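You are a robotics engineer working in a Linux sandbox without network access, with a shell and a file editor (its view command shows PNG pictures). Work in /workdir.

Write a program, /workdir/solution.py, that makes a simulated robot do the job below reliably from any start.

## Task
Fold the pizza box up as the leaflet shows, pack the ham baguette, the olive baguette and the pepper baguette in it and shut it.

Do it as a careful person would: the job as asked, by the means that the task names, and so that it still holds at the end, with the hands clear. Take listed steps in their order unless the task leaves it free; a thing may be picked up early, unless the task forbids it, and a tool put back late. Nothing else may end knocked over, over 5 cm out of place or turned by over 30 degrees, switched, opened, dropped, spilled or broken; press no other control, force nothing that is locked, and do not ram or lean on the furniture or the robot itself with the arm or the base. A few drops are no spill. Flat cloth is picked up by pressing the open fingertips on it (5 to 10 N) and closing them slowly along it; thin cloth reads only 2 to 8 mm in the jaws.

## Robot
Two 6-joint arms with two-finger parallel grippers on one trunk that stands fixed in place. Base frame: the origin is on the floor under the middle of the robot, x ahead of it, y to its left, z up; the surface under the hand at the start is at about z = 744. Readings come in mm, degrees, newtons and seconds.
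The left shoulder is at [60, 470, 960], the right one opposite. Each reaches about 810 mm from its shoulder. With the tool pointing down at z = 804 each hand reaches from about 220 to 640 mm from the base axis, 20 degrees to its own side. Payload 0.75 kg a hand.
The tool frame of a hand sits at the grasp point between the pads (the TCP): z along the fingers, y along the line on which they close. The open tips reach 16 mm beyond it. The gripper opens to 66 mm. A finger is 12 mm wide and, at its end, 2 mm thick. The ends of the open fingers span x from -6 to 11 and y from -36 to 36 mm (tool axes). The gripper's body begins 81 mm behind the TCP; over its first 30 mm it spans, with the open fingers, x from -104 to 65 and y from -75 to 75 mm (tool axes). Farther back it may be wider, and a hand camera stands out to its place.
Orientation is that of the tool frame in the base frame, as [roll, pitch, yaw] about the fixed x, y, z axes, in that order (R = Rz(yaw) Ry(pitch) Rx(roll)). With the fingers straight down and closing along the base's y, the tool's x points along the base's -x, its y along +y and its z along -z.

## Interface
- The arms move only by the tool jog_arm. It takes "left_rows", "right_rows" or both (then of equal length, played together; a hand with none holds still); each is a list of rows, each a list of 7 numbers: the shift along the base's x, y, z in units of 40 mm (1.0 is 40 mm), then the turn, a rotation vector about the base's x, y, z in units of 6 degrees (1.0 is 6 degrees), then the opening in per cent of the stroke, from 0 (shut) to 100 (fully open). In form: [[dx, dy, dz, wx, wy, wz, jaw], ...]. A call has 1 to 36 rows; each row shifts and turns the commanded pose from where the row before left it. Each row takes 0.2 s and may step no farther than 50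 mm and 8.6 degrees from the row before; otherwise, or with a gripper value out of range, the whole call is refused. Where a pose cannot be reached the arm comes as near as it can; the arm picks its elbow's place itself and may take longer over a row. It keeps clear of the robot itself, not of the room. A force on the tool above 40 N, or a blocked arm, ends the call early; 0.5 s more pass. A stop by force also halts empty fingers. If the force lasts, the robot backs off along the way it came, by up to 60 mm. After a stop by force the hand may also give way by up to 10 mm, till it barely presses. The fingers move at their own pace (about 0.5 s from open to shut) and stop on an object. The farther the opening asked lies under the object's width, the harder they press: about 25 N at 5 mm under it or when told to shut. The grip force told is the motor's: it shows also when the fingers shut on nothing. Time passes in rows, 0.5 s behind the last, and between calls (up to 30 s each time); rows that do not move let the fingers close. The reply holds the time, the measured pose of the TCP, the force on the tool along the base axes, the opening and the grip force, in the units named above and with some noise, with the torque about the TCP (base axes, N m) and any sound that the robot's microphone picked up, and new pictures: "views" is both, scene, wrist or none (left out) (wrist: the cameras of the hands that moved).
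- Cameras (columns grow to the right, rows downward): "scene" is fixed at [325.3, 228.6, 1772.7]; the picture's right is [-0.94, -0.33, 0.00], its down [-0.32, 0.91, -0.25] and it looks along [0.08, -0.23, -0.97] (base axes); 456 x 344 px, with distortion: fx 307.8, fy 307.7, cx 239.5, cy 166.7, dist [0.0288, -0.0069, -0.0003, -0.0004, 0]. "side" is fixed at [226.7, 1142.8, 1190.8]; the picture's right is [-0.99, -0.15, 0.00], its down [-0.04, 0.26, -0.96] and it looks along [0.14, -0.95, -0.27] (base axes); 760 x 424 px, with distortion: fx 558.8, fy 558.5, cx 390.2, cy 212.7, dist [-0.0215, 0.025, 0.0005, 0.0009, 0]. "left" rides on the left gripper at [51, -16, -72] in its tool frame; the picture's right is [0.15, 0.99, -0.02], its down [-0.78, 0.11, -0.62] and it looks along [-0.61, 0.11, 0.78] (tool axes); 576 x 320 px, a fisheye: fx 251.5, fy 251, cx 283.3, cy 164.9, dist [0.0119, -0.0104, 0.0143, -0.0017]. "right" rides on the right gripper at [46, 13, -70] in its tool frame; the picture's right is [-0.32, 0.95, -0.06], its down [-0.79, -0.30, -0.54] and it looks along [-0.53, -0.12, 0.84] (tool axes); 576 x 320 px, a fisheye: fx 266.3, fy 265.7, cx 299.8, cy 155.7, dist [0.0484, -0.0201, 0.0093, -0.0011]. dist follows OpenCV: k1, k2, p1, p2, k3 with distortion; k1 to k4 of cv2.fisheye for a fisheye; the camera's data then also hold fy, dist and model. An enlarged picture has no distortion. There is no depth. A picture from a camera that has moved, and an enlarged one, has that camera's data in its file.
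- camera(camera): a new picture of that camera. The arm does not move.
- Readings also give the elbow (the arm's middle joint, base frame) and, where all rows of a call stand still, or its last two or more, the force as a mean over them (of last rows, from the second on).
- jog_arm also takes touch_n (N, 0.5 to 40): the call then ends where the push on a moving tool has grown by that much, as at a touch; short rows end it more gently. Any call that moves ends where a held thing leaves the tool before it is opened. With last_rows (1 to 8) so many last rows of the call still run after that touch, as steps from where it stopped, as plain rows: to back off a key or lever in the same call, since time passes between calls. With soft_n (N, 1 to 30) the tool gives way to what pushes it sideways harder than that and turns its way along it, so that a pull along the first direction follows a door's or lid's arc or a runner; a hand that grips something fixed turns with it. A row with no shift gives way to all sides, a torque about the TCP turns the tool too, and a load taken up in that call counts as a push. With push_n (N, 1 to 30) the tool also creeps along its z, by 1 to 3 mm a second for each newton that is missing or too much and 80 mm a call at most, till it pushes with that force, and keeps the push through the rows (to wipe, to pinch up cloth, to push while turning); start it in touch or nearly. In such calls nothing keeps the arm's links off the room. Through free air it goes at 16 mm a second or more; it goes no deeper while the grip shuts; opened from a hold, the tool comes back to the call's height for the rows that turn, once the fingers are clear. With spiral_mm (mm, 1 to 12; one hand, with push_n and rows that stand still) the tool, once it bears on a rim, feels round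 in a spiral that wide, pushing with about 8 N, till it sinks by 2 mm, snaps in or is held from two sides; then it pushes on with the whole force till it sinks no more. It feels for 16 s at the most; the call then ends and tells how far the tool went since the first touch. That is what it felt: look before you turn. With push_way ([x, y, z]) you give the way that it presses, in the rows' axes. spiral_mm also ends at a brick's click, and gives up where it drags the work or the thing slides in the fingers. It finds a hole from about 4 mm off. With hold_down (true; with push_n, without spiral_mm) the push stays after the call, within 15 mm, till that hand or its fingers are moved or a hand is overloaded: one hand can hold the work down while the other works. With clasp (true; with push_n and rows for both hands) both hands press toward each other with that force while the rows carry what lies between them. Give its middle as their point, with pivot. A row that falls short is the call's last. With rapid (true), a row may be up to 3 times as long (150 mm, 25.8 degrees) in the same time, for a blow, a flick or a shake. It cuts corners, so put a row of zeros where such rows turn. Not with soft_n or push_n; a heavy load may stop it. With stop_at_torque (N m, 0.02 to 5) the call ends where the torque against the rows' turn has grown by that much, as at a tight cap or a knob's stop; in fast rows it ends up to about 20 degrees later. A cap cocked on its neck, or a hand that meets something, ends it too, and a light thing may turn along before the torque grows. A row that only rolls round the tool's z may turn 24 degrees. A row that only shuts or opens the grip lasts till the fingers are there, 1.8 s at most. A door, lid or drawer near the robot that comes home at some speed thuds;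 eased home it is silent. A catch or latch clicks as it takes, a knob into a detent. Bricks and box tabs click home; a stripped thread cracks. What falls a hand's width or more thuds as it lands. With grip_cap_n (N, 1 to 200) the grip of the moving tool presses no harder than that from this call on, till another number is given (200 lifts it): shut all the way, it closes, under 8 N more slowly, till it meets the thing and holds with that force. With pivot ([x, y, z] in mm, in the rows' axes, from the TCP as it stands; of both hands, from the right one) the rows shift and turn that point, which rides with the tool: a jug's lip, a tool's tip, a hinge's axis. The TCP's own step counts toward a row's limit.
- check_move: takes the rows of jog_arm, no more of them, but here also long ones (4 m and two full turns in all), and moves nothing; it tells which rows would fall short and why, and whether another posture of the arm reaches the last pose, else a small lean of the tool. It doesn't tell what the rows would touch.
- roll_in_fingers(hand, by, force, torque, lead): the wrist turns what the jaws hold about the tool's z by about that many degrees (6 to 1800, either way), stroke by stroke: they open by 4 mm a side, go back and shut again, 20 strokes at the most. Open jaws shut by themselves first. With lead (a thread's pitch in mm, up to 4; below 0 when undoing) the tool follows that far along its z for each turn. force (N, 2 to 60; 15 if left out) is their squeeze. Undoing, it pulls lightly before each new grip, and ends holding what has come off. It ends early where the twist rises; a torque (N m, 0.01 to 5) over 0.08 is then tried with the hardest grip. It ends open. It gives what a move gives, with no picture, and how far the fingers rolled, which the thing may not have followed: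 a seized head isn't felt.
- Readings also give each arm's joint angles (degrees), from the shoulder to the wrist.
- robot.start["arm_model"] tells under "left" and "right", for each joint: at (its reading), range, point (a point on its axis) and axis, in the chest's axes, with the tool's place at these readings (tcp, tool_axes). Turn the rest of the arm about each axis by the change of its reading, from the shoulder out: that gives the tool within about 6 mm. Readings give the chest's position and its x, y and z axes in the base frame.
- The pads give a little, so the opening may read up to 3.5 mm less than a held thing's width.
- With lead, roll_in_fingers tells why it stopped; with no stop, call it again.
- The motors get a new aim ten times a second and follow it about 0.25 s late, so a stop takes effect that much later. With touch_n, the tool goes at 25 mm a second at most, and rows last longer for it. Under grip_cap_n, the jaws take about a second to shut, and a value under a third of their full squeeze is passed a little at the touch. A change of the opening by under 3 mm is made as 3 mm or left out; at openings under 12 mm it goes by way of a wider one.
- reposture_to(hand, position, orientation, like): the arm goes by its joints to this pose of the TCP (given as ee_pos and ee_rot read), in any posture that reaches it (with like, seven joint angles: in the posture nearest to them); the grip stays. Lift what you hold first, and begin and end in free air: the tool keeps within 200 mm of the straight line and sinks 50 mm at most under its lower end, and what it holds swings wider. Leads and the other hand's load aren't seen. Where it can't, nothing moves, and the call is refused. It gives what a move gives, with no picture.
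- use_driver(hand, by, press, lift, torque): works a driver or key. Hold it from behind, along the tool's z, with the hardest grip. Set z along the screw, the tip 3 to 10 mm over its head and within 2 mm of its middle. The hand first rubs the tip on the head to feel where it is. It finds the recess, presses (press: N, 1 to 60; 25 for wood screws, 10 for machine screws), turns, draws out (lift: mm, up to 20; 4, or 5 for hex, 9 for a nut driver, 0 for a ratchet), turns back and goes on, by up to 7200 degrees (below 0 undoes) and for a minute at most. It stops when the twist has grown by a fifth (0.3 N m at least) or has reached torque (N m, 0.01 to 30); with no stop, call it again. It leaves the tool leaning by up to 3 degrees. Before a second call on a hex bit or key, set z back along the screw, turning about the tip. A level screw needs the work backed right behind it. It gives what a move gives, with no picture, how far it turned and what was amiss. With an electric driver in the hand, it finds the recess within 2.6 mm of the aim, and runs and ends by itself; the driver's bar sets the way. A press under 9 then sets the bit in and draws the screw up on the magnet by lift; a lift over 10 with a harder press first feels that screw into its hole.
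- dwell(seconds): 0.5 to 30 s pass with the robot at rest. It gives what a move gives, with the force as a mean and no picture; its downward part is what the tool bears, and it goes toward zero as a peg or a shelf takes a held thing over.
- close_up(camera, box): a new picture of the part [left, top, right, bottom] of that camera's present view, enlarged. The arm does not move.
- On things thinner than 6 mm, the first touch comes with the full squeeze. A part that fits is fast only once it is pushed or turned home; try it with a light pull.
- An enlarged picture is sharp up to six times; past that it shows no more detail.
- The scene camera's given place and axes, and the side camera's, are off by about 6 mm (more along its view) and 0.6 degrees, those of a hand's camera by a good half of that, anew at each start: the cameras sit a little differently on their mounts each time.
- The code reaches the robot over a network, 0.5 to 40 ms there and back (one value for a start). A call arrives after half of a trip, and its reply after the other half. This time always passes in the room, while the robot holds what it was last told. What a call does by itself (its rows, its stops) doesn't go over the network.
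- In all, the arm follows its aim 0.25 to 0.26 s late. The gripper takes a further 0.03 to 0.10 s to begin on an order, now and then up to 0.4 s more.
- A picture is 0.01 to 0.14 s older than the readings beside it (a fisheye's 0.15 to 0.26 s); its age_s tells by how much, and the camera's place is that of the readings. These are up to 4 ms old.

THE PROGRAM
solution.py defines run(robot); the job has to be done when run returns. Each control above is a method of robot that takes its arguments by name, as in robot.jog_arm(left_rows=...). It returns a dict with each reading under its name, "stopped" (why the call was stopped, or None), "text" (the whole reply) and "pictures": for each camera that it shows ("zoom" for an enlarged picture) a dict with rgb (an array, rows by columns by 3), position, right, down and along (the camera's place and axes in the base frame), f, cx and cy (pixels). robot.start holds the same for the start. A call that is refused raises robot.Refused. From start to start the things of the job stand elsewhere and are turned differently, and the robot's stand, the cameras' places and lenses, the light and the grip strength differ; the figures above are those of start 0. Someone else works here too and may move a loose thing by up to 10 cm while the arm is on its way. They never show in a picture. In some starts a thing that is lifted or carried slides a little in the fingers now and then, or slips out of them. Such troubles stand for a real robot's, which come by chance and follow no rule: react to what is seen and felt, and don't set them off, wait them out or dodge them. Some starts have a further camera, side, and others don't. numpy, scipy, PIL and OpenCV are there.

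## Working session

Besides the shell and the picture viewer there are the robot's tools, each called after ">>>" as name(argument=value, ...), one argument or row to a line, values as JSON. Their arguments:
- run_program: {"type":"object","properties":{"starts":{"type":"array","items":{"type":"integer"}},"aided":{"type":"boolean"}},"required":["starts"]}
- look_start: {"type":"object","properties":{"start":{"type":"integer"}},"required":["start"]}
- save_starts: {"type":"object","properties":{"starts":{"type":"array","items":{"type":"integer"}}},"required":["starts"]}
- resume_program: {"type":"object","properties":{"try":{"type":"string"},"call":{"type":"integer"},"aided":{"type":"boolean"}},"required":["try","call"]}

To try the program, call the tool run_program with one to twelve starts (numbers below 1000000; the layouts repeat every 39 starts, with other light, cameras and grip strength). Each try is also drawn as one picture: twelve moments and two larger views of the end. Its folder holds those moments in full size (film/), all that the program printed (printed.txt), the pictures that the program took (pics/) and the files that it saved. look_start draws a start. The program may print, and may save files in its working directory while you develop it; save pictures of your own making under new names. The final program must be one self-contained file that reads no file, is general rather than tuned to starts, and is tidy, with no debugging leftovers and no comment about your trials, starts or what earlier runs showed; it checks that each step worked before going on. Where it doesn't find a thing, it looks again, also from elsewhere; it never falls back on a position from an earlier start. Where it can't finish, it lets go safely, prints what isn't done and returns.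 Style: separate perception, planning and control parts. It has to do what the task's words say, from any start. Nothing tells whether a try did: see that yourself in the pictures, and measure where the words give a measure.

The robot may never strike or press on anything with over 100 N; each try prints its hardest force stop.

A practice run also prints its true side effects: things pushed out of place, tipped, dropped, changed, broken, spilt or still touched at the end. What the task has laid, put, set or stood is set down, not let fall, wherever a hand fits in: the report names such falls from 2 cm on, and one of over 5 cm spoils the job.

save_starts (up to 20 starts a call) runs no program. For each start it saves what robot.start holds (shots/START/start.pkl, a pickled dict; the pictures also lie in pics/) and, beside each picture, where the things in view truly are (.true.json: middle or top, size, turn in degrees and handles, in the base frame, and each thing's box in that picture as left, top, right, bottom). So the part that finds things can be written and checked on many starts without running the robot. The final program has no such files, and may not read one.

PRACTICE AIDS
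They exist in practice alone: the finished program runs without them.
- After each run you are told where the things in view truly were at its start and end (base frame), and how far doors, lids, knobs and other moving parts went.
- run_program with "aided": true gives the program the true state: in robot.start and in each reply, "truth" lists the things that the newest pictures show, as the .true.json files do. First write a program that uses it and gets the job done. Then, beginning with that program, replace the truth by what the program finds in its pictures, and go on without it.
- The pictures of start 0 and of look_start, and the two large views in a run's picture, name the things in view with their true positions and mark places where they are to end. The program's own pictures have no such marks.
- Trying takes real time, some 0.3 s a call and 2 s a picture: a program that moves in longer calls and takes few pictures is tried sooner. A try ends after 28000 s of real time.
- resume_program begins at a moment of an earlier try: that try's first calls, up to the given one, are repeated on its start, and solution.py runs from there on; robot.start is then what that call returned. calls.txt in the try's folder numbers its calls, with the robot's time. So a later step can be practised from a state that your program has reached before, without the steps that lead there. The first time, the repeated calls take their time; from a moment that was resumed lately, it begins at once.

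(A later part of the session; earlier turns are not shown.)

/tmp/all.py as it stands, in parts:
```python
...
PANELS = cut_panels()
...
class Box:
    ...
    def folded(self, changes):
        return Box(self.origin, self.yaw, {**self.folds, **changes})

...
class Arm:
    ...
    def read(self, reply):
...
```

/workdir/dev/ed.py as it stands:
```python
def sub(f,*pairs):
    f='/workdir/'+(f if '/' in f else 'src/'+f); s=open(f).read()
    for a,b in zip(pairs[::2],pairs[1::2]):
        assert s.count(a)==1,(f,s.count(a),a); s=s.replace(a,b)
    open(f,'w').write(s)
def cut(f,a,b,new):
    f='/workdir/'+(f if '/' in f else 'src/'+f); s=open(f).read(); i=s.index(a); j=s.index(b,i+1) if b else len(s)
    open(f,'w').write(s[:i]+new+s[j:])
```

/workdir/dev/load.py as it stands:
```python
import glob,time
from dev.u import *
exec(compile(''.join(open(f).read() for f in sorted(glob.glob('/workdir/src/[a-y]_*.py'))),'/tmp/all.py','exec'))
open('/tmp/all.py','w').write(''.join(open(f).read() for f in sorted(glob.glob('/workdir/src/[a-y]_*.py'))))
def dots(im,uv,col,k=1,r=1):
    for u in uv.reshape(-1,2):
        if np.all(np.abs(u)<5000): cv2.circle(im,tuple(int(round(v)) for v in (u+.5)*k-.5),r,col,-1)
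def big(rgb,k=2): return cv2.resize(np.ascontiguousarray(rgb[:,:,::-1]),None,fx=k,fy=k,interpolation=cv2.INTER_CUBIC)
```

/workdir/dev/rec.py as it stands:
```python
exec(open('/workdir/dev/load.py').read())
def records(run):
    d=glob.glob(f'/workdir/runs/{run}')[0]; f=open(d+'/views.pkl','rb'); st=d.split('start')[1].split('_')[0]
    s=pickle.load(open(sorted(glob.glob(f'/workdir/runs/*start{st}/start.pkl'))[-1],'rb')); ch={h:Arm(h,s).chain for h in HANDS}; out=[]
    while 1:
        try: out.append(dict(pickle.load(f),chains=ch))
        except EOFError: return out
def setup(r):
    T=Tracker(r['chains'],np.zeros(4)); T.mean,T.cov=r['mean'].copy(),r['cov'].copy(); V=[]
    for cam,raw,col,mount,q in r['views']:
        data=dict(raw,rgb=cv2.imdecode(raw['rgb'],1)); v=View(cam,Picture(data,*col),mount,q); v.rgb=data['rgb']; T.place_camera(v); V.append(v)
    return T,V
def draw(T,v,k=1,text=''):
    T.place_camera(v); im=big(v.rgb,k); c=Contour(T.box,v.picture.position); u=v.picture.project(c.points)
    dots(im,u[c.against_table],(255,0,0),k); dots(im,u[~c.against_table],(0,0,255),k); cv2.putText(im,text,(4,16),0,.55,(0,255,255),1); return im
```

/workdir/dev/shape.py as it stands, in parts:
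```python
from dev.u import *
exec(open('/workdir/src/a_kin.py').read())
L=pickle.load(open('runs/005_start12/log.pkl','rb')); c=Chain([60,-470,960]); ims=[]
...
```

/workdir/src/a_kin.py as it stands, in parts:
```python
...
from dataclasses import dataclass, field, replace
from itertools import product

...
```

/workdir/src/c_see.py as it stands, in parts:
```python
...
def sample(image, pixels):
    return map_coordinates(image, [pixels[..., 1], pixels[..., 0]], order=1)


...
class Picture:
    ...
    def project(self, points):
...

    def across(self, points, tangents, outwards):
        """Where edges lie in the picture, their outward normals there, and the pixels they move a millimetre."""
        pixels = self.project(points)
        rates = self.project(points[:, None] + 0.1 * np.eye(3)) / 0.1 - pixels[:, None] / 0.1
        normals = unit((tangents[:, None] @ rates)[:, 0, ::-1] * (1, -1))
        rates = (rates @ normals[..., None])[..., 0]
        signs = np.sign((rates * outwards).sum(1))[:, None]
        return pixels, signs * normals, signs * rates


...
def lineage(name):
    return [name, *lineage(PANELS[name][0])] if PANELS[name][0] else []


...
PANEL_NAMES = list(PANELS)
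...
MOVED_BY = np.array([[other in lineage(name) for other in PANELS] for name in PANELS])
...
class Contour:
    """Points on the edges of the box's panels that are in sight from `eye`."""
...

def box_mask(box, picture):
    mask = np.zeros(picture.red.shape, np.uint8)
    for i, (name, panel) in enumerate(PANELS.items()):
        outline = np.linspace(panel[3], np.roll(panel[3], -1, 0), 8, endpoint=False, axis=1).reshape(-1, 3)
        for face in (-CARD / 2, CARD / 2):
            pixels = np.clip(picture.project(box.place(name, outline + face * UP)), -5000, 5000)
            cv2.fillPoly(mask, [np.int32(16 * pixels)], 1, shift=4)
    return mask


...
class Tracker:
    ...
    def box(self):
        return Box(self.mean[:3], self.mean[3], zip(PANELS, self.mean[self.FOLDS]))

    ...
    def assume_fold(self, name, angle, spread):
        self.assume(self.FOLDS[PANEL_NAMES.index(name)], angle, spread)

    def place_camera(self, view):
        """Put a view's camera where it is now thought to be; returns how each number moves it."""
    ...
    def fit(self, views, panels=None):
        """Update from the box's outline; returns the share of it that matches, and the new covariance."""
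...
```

View /tmp/m.png

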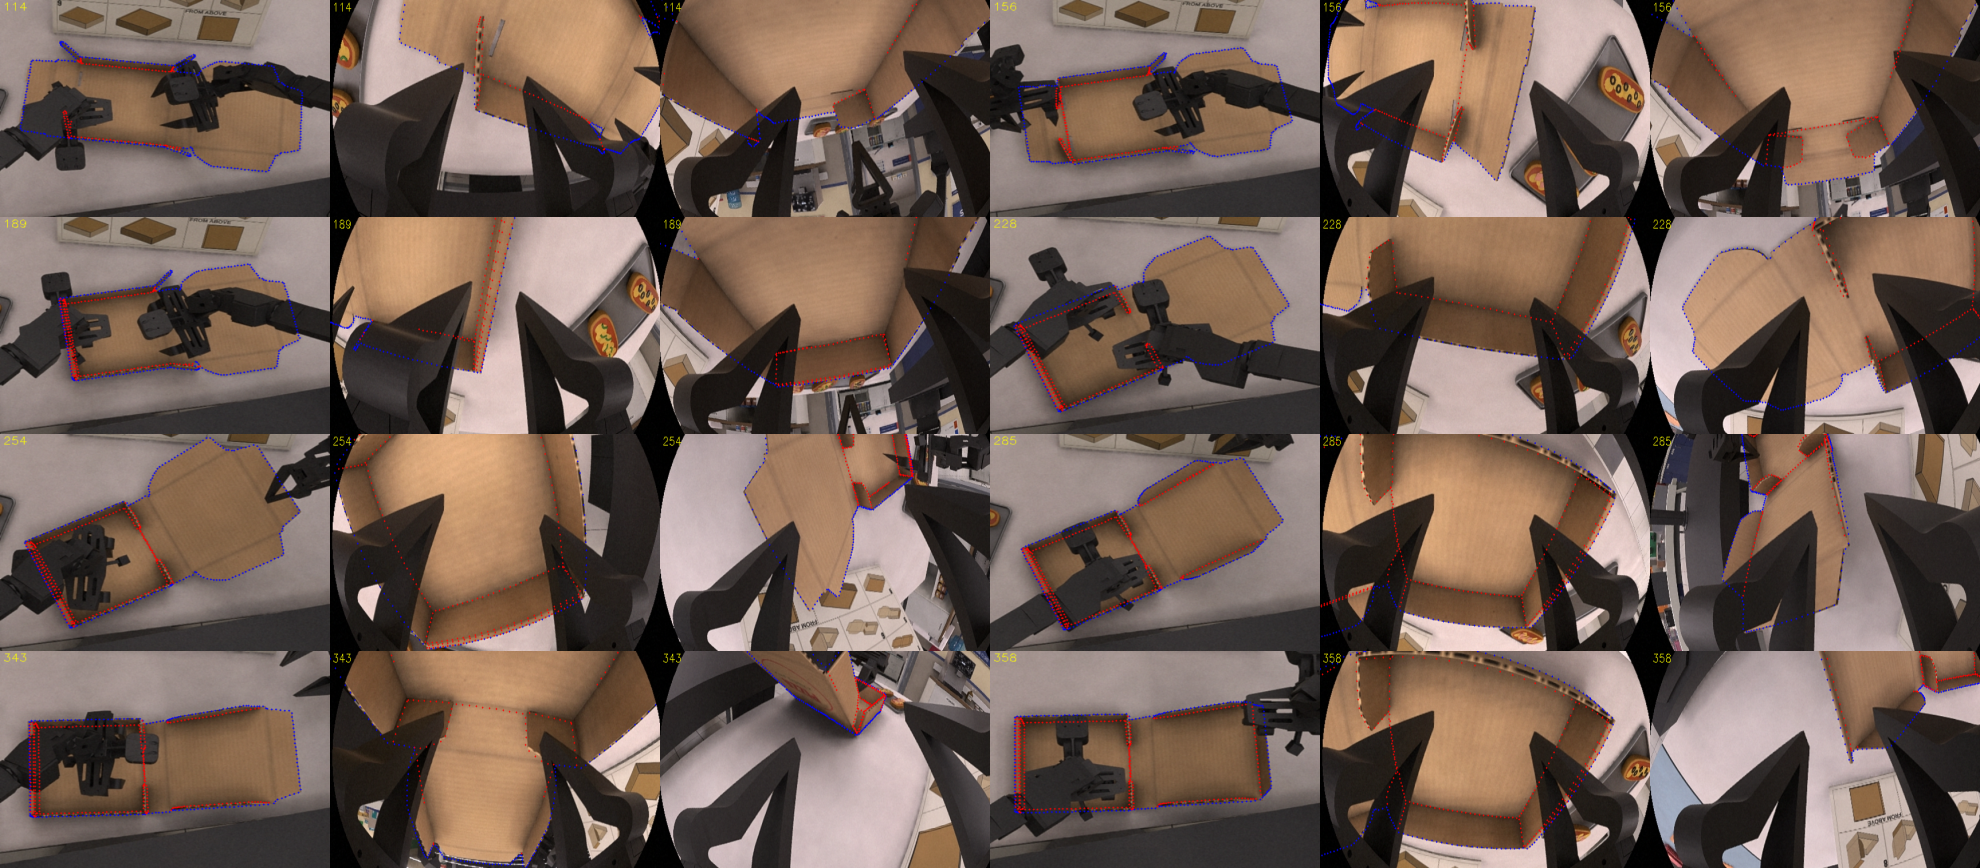

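```bash
cd /workdir && cat > /tmp/e.py <<'EOF'
from ed import *
sub('c_see.py','''    def across(self''','''    @cached_property
    def grain(self):
        """Strength and doubled direction of the edges in and round the card, and where they can be told."""
        known = cv2.erode(np.minimum(self.tan + self.clear, 1), np.ones((5, 5)))
        slopes = [np.gradient(cv2.GaussianBlur(image, (0, 0), 0.8)) for image in (np.log(self.red), 0.4 * self.warmth)]
        doubled = sum((x + 1j * y) ** 2 for y, x in slopes)
        doubled *= known * cv2.dilate(self.tan, np.ones((5, 5))) / (np.abs(doubled) + 0.035 ** 2)
        return [cv2.GaussianBlur(part, (0, 0), 1.5) for part in (doubled.real, doubled.imag, known)]

    def across(self''','''def box_mask(''','''def fold_evidence(box, pictures, name):
    """How well a panel, and those that hang on it, match the edges in the pictures."""
    total = 0.0
    for picture in pictures:
        contour = Contour(box, picture.position, MOVED_BY[:, PANEL_NAMES.index(name)])
        pixels, normals, _ = picture.across(contour.points, contour.tangents, contour.outwards)
        (x, y), (straight, slanted, known) = normals.T, (sample(part, pixels) for part in picture.grain)
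        inside, outside = (picture.project(contour.points + room * contour.outwards) for room in (-2.5, 4))
        wrong = sample(picture.clear, inside) + contour.against_table * sample(picture.tan, outside)
        spacing = np.linalg.norm(picture.project(contour.points + 7 * contour.tangents) - pixels, axis=1)
        total += np.minimum(spacing / 5, 1) @ (straight * (x * x - y * y) + slanted * 2 * x * y - 0.15 * known - 0.3 * wrong)
    return total


def find_fold(box, pictures, name):
    """A crease's angle, and by how much it matches better than clearly different ones."""
    def scores(angles):
        return np.array([fold_evidence(box.folded({name: a}), pictures, name) - abs(a - box.folds[name]) / 60 for a in angles])

    angles = np.arange(-60 if "ear" in name else -12 * (len(lineage(name)) > 1), 151, 3.0)
    coarse = scores(angles)
    near = angles[coarse.argmax()] + np.arange(-2, 2.1, 1)
    fine = scores(near)
    best = near[fine.argmax()]
    return best, fine.max() - coarse[np.abs(angles - best) > 12].max()


def box_mask(''')
sub('a_kin.py','from itertools','from functools import cached_property\nfrom itertools')
EOF
./py /tmp/e.py; cat > dev/foldtest.py <<'EOF'
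exec(open('/workdir/dev/rec.py').read())
for run in sys.argv[1:]:
  R=records(run); prev=R[0]['TF']; t0=time.time(); out=[]
  for r in R:
    ch=[n for n in PANELS if abs(r['TF'][n]-prev[n])>12]; old,prev=prev,r['TF']
    if ch:
        T,V=setup(r); moved=MOVED_BY[:,[PANEL_NAMES.index(n) for n in ch]].any(1)
        for n in np.array(PANEL_NAMES)[moved]: T.assume_fold(n,prev[n]+12 if prev[n]-old[n]>20 and 'inner' not in ch else old[n] if 'inner' not in ch else prev[n],3)
        T.fit(V,~moved); [T.place_camera(v) for v in V]
        for n in np.array(PANEL_NAMES)[moved]:
            a,m=find_fold(T.box,[v.picture for v in V],n); T.assume_fold(n,a,3); out.append(f"{''.join(w[:2] for w in n.split())} {prev[n]:.0f}{a-prev[n]:+.0f} ({m:.0f})")
        out.append('|')
  print(run,*out,round(time.time()-t0))
EOF
./py dev/foldtest.py 050_start21 050_start12 050_start0
```

```text
050_start21 fa 94+0 (24) fafrea -40-0 (20) fabaea -40-1 (5) | ne 88-1 (20) nefrea -16+0 (8) nebaea -16+20 (0) | nefrea 73+1 (9) | fafrea 78-1 (10) | fr 33+7 (54) ri 14-13 (53) in 1-1 (50) | fr 90-2 (69) ri 80+2 (13) in 99-0 (5) nefrea 90+8 (4) | fabaea 87+1 (14) | nebaea 88+2 (5) | ba 35+1 (122) li 9-9 (102) fl -0+4 (18) fawi 0+0 (36) newi 0+4 (3) | newi 71+1 (24) | fawi 71+1 (31) | newi 90+3 (24) | fawi 95+5 (18) | fl 51-0 (20) | 8
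050_start12 ne 89-1 (14) nefrea -20-2 (2) nebaea -20-2 (8) | fa 93+0 (4) fafrea -38+1 (13) fabaea -38-1 (12) | fafrea 75+1 (6) | nefrea 76-1 (11) | fr 38-0 (34) ri 1-1 (37) in 1-1 (32) | 3
050_start0 fa 87+0 (31) fafrea -14-0 (5) fabaea -14+0 (6) | ne 86+3 (12) nefrea -13-2 (2) nebaea -13+17 (3) | nefrea 70+2 (9) | fafrea 78-2 (10) | fr 37+1 (60) ri 1-0 (48) in 1-1 (49) | fr 63-2 (56) ri 89+3 (21) in 2-1 (11) fafrea 101+2 (3) nefrea 101+2 (6) | 4
```

```bash
cd /workdir && ls . src dev && wc -l src/*.py dev/dbg.py && cat src/a_kin.py src/b_box.py
```

```text
.:
__pycache__
dev
dry
dryall
last
mk
mont.py
old
pics
py
runs
shots
show
solution.py
src
start0

dev:
dbg.py
dry.py
e1.py
e10.py
e11.py
e12.py
e13.py
e14.py
e15.py
e16.py
e17.py
e18.py
e19.py
e2.py
e3.py
e4.py
e5.py
e6.py
e7.py
e8.py
e9.py
ed.py
fit0.py
fit1.py
foldtest.py
forces.py
kin0.py
lib0.py
load.py
rec.py
res.py
rooms.pkl
shape.py
top.py
top2.py
tr.py
u.py
why.py

src:
a_kin.py
b_box.py
c_see.py
d_stroke.py
e_plan.py
f_ctl.py
g_job.py
  182 src/a_kin.py
  130 src/b_box.py
  487 src/c_see.py
  338 src/d_stroke.py
  255 src/e_plan.py
  212 src/f_ctl.py
  184 src/g_job.py
  122 dev/dbg.py
 1910 total
import re
from dataclasses import dataclass, field, replace
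from functools import cached_property
from itertools import product

import cv2
import numpy as np
from scipy.ndimage import map_coordinates
from scipy.optimize import least_squares
from scipy.spatial import cKDTree
from scipy.spatial.transform import Rotation

# ======================================================================================
# Geometry and kinematics (millimetres and degrees throughout)
# ======================================================================================

HANDS = ("left", "right")
UP = np.array([0.0, 0.0, 1.0])
DOWN = np.diag([-1.0, 1.0, -1.0])
FLANGE = np.array([[0.0, 0.0, 1.0], [0.0, 1.0, 0.0], [-1.0, 0.0, 0.0]])
UPPER_ARM = np.array([60.0, 0.0, 300.0])
FOREARM = 300.0
HAND = 199.8
TIP = 16.0
STROKE = 66.0
JOINT_LOW = np.array([-120.0, -70.0, 26.0, -168.0, 16.0, -168.0])
JOINT_HIGH = np.array([120.0, 67.0, 160.0, 168.0, 121.0, 168.0])


def vec(*values):
    return np.array(values, float)


def unit(v):
    return v / np.maximum(np.linalg.norm(v, axis=-1, keepdims=True), 1e-12)


def sin(angle):
    return np.sin(np.radians(angle))


def cos(angle):
    return np.cos(np.radians(angle))


def atan2(y, x):
    return np.degrees(np.arctan2(y, x))


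def wrap(angle, period=360.0):
    return (angle + period / 2) % period - period / 2


def rx(angle):
    c, s = cos(angle), sin(angle)
    return np.array([[1, 0, 0], [0, c, -s], [0, s, c]])


def ry(angle):
    c, s = cos(angle), sin(angle)
    return np.array([[c, 0, s], [0, 1, 0], [-s, 0, c]])


def rz(angle):
    c, s = cos(angle), sin(angle)
    return np.array([[c, -s, 0], [s, c, 0], [0, 0, 1]])


def turn(rotvec):
    """Rotation matrix of a rotation vector."""
    return cv2.Rodrigues(np.radians(np.asarray(rotvec, float)))[0]


def turn_of(matrix):
    """Rotation vector of a rotation matrix."""
    return np.degrees(Rotation.from_matrix(matrix).as_rotvec())


def lean(heading, tilt):
    """Rotation that swings a downward tool's tip by `tilt` towards `heading`."""
    return turn(tilt * vec(sin(heading), -cos(heading), 0))


class Chain:
    """Kinematics of one six-joint arm."""

    def __init__(self, shoulder):
        self.shoulder = np.asarray(shoulder, float)

    def frames(self, q):
        """Points on and directions of the joint axes, then the TCP's place and axes."""
        r0 = rz(q[0])
        elbow = self.shoulder + r0 @ ry(q[1]) @ UPPER_ARM
        r2 = r0 @ ry(q[1] + q[2] - 90)
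        wrist = elbow + FOREARM * r2[:, 0]
        r4 = r2 @ rx(q[3]) @ ry(q[4])
        points = np.array([self.shoulder, self.shoulder, elbow, wrist, wrist, wrist])
        axes = np.array([UP, r0[:, 1], r0[:, 1], r2[:, 0], r4[:, 1], r4[:, 0]])
        return points, axes, wrist + HAND * r4[:, 0], r4 @ rx(q[5]) @ FLANGE

    def pose(self, q):
        return self.frames(q)[2:]

    def jacobian(self, q):
        points, axes, tcp, _ = self.frames(q)
        return np.c_[np.radians(np.cross(axes, tcp - points)), axes].T

    def gravity(self, q):
        """Approximate torque of the arm's own weight on each joint."""
        points, axes, tcp, rot = self.frames(q)
        masses = ((0.79, points[1] + 0.69 * (points[2] - points[1]), 2),
                  (0.73, points[2] + 0.62 * (points[3] - points[2]), 3),
                  (0.72, tcp + rot @ vec(-10, 0, -100), 6))
        torque = np.zeros(6)
        for mass, centre, n in masses:
            arm = centre - points[:n]
            torque[:n] += 9.81e-3 * mass * (arm[:, 0] * axes[:n, 1] - arm[:, 1] * axes[:n, 0])
        return torque

    def joints(self, tcp, rot):
        """Joint angles (elbow up, wrist bent down) for any number of poses; NaN if out of reach."""
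        wrist = tcp - HAND * rot[..., 2] - self.shoulder
        upper, span = np.linalg.norm(UPPER_ARM), np.linalg.norm(wrist, axis=-1)
        span = np.where((span > 60) & (span < upper + FOREARM - 0.5), span, np.nan)
        crook = atan2(UPPER_ARM[0], UPPER_ARM[2])
        rise = np.degrees(np.arccos((upper ** 2 + span ** 2 - FOREARM ** 2) / (2 * upper * span)))
        bend = np.degrees(np.arccos((upper ** 2 + FOREARM ** 2 - span ** 2) / (2 * upper * FOREARM)))
        q0 = atan2(wrist[..., 1], wrist[..., 0])
        q1 = 90 - atan2(wrist[..., 2], np.hypot(wrist[..., 0], wrist[..., 1])) - rise - crook
        q2 = 180 - bend + crook
        c0, s0, c2, s2 = (f(a)[..., None] for a in (q0, q1 + q2 - 90) for f in (cos, sin))
        x, y, z = np.moveaxis(rot @ FLANGE.T, -2, 0)
        x, y = c0 * x + s0 * y, c0 * y - s0 * x
        x, z = c2 * x - s2 * z, s2 * x + c2 * z
        q4 = atan2(np.hypot(x[..., 1], x[..., 2]), x[..., 0])
        return np.stack([q0, q1, q2, atan2(y[..., 0], -z[..., 0]), q4, atan2(x[..., 1], x[..., 2])], -1)

    def tip_pose(self, q):
        tcp, rot = self.pose(q)
        return tcp + TIP * rot[:, 2], rot

    def solve(self, tip, rot):
        return self.joints(tip - TIP * rot[..., 2], rot)


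# The hand's rail, motor, bracket and camera, as blocks in tool axes from between the fingertips.
HAND_PARTS = np.array([[[-30, -75, -121], [30, 75, -97]], [[-33, -33, -250], [33, 33, -121]],
                       [[-104, -22, -158], [-30, 22, -108]], [[30, -28, -115], [66, 28, -78]]], float)


def finger_size(depth):
    """Half the width, and the thickness, of a finger so far behind its tip."""
    return np.minimum(6 + 0.35 * depth, 27), np.minimum(2 + 0.43 * depth, 26)


def finger_points(gap, depths):
    return np.array([(sx * finger_size(d)[0], sy * (gap / 2 + finger_size(d)[1]), -d)
                     for d in depths for sx in (-1, 1) for sy in (-1, 1)])


BODY_POINTS = np.array([corner for part in HAND_PARTS for corner in product(*part.T)]
                       + [(x, y, -97) for x in (-30, 30) for y in (-40, 0, 40)]
                       + [(x, y, -185) for x in (-33, 33) for y in (-33, 33)] + [(0, -75, -97), (0, 75, -97)])
SHUT_HAND, OPEN_HAND = (np.r_[finger_points(gap, (0, 15, 32, 57)), BODY_POINTS] for gap in (0, STROKE))


def hand_points(tips, rots, gaps):
    """Points on the hand's surface, for each of several poses."""
    shapes = SHUT_HAND + (OPEN_HAND - SHUT_HAND) * (gaps / STROKE)[:, None, None]
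    return tips[:, None] + shapes @ rots.transpose(0, 2, 1)


def hand_distance(points, tips, rots, gaps, spared=0.0):
    """Distance of points from the hand in each of several poses; the `spared` end of the fingers is left out."""
    x, y, z = np.moveaxis((points - tips[:, None]) @ rots, -1, 0)
    width, thickness = finger_size(np.maximum(-z, 0))
    beyond = np.abs(y) - gaps[:, None] / 2
    distance = np.maximum.reduce([np.abs(x) - width, -beyond, beyond - thickness, z + spared, -97 - z])
    for low, high in HAND_PARTS:
        faces = [np.maximum(a - v, v - b) for v, a, b in zip((x, y, z), low, high)]
        distance = np.minimum(distance, np.maximum.reduce(faces))
    return distance

# ======================================================================================
# The box: its cut, in the frame of its base (x to the far side, y to the front wall)
# ======================================================================================

CARD = 3.2


def mirrored(half):
    return half + [(-x, y) for x, y in reversed(half)]


def cut_panels():
    """Each panel's parent, a point on its crease, its way from the crease, and its flat outline."""
    panels = {
        "base": (None, (0, 0), (0, 1), mirrored([(91.5, -96.5), (91.5, 96.5)])),
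        "front": ("base", (0, 96.5), (0, 1), mirrored([(93, 96.5), (93, 144.5)])),
        "rim": ("front", (0, 144.5), (0, 1), mirrored([(88.6, 144.5), (88.6, 151.4)])),
        "inner": ("rim", (0, 151.4), (0, 1), mirrored([(88.6, 151.4), (86, 196.4)])),
        "back": ("base", (0, -96.5), (0, -1), mirrored([(91, -145), (91, -96.5)])),
        "lid": ("back", (0, -145), (0, -1), mirrored([(87.3, -326.2), (87.3, -145)])),
        "flap": ("lid", (0, -326.2), (0, -1), mirrored([(70.7, -365.3), (82, -326.2)]))}
    for s, side in ((1, "far"), (-1, "near")):
        for name, parent, crease, way, outline in (
                (side, "base", (91.5, 0), (1, 0), [(91.5, -93.2), (139.5, -93.2), (139.5, 93.2), (91.5, 93.2)]),
                (side + " front ear", side, (116.3, 93.2), (0, 1),
                 [(94.8, 93.2), (137.9, 93.2), (137.9, 132.5), (128, 152.3), (94.8, 152.3)]),
                (side + " back ear", side, (116.3, -93.2), (0, -1),
                 [(94.8, -147.5), (128, -147.5), (137.9, -129), (137.9, -93.2), (94.8, -93.2)]),
                (side + " wing", "lid", (87.3, -236), (1, 0),
                 [(87.3, -318.5), (127.2, -304.3), (127.2, -194), (120.5, -180), (112, -166.5), (102.5, -156.5),
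                  (87.3, -150.5)])):
            panels[name] = (parent, (s * crease[0], crease[1]), (s * way[0], way[1]),
                            [(s * x, y) for x, y in outline][::s])
    return {name: (parent, vec(*crease, 0), vec(*way, 0), np.c_[outline, np.zeros(len(outline))])
            for name, (parent, crease, way, outline) in panels.items()}


def outline_points(outline, step):
    """Points along a closed outline, and the outward normal at each."""
    points, normals = [], []
    for a, b in zip(outline, np.roll(outline, -1, 0)):
        count = int(np.ceil(np.linalg.norm(b - a) / step))
        points += [a + (b - a) * (i + 0.5) / count for i in range(count)]
        normals += [np.cross(unit(b - a), UP)] * count
    return np.array(points), np.array(normals)


PANELS = cut_panels()
SURFACES = {name: np.concatenate([outline, outline_points(outline, 10)[0],
                                  outline_points((outline + outline.mean(0)) / 2, 30)[0]])
            for name, (_, _, _, outline) in PANELS.items()}


class Box:
    """Where the box stands (the table's point under its middle) and how far each crease is folded."""

    def __init__(self, origin, yaw, folds=None):
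        self.origin, self.yaw = np.array(origin, float), float(yaw)
        self.folds = dict(folds or dict.fromkeys(PANELS, 0.0))

    @property
    def rot(self):
        return rz(self.yaw)

    def at(self, x, y, z=0.0):
        return self.origin + self.rot @ vec(x, y, z)

    def local(self, points):
        return (points - self.origin) @ self.rot

    def folded(self, changes):
        return Box(self.origin, self.yaw, {**self.folds, **changes})

    def frame(self, name):
        """Rotation and shift that take a panel's flat coordinates to the base frame."""
        parent, crease, way, _ = PANELS[name]
        if parent is None:
            return self.rot, self.origin + CARD / 2 * UP
        rot, shift = self.frame(parent)
        fold = turn(self.folds[name] * vec(way[1], -way[0], 0))
        return rot @ fold, shift + rot @ (crease - fold @ crease)

    def place(self, name, points):
        rot, shift = self.frame(name)
        return np.asarray(points, float) @ rot.T + shift


    def crease(self, name):
        """A crease's middle and its axes: out to the unfolded panel, along the crease, and to the inside."""
        parent, crease, way, _ = PANELS[name]
        return self.place(parent, crease), self.frame(parent)[0] @ np.c_[way, np.cross(UP, way), UP]

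    def surface(self):
        return np.concatenate([self.place(name, points) for name, points in SURFACES.items()])

    def standing(self):
        return [wall for wall in ("far", "near", "front") if self.folds[wall] > 65]

    def at_origin(self):
        return Box(np.zeros(3), 0, self.folds)


class Block:
    """A convex obstacle, as planes with outward normals."""

    def __init__(self, normals, points):
        self.normals = unit(np.array(normals, float))
        self.offsets = (self.normals * points).sum(1)

    def distance(self, points):
        return (points @ self.normals.T - self.offsets).max(-1)


def upright_block(centre, yaw, size, slanted=False):
    """A block standing on `centre`; a slanted one slopes down to its own -y edge."""
    normals = np.r_[np.eye(3), -np.eye(3)[:2]]
    points = normals * size * vec(0.5, 0.5, 1)
    if slanted:
        normals[4] = 0, -size[2], size[1]
    return Block(normals @ rz(yaw).T, centre + points @ rz(yaw).T)


def hull_block(points):
    """The upright prism round points."""
    corners = points[cv2.convexHull(points[:, :2].astype(np.float32), returnPoints=False)[:, 0]]
    return Block(np.cross(np.roll(corners, -1, 0) - corners, UP), corners)


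PLATFORM = Block([(1, 0, 0), UP], [vec(172, 0, 0), 838 * UP])
```

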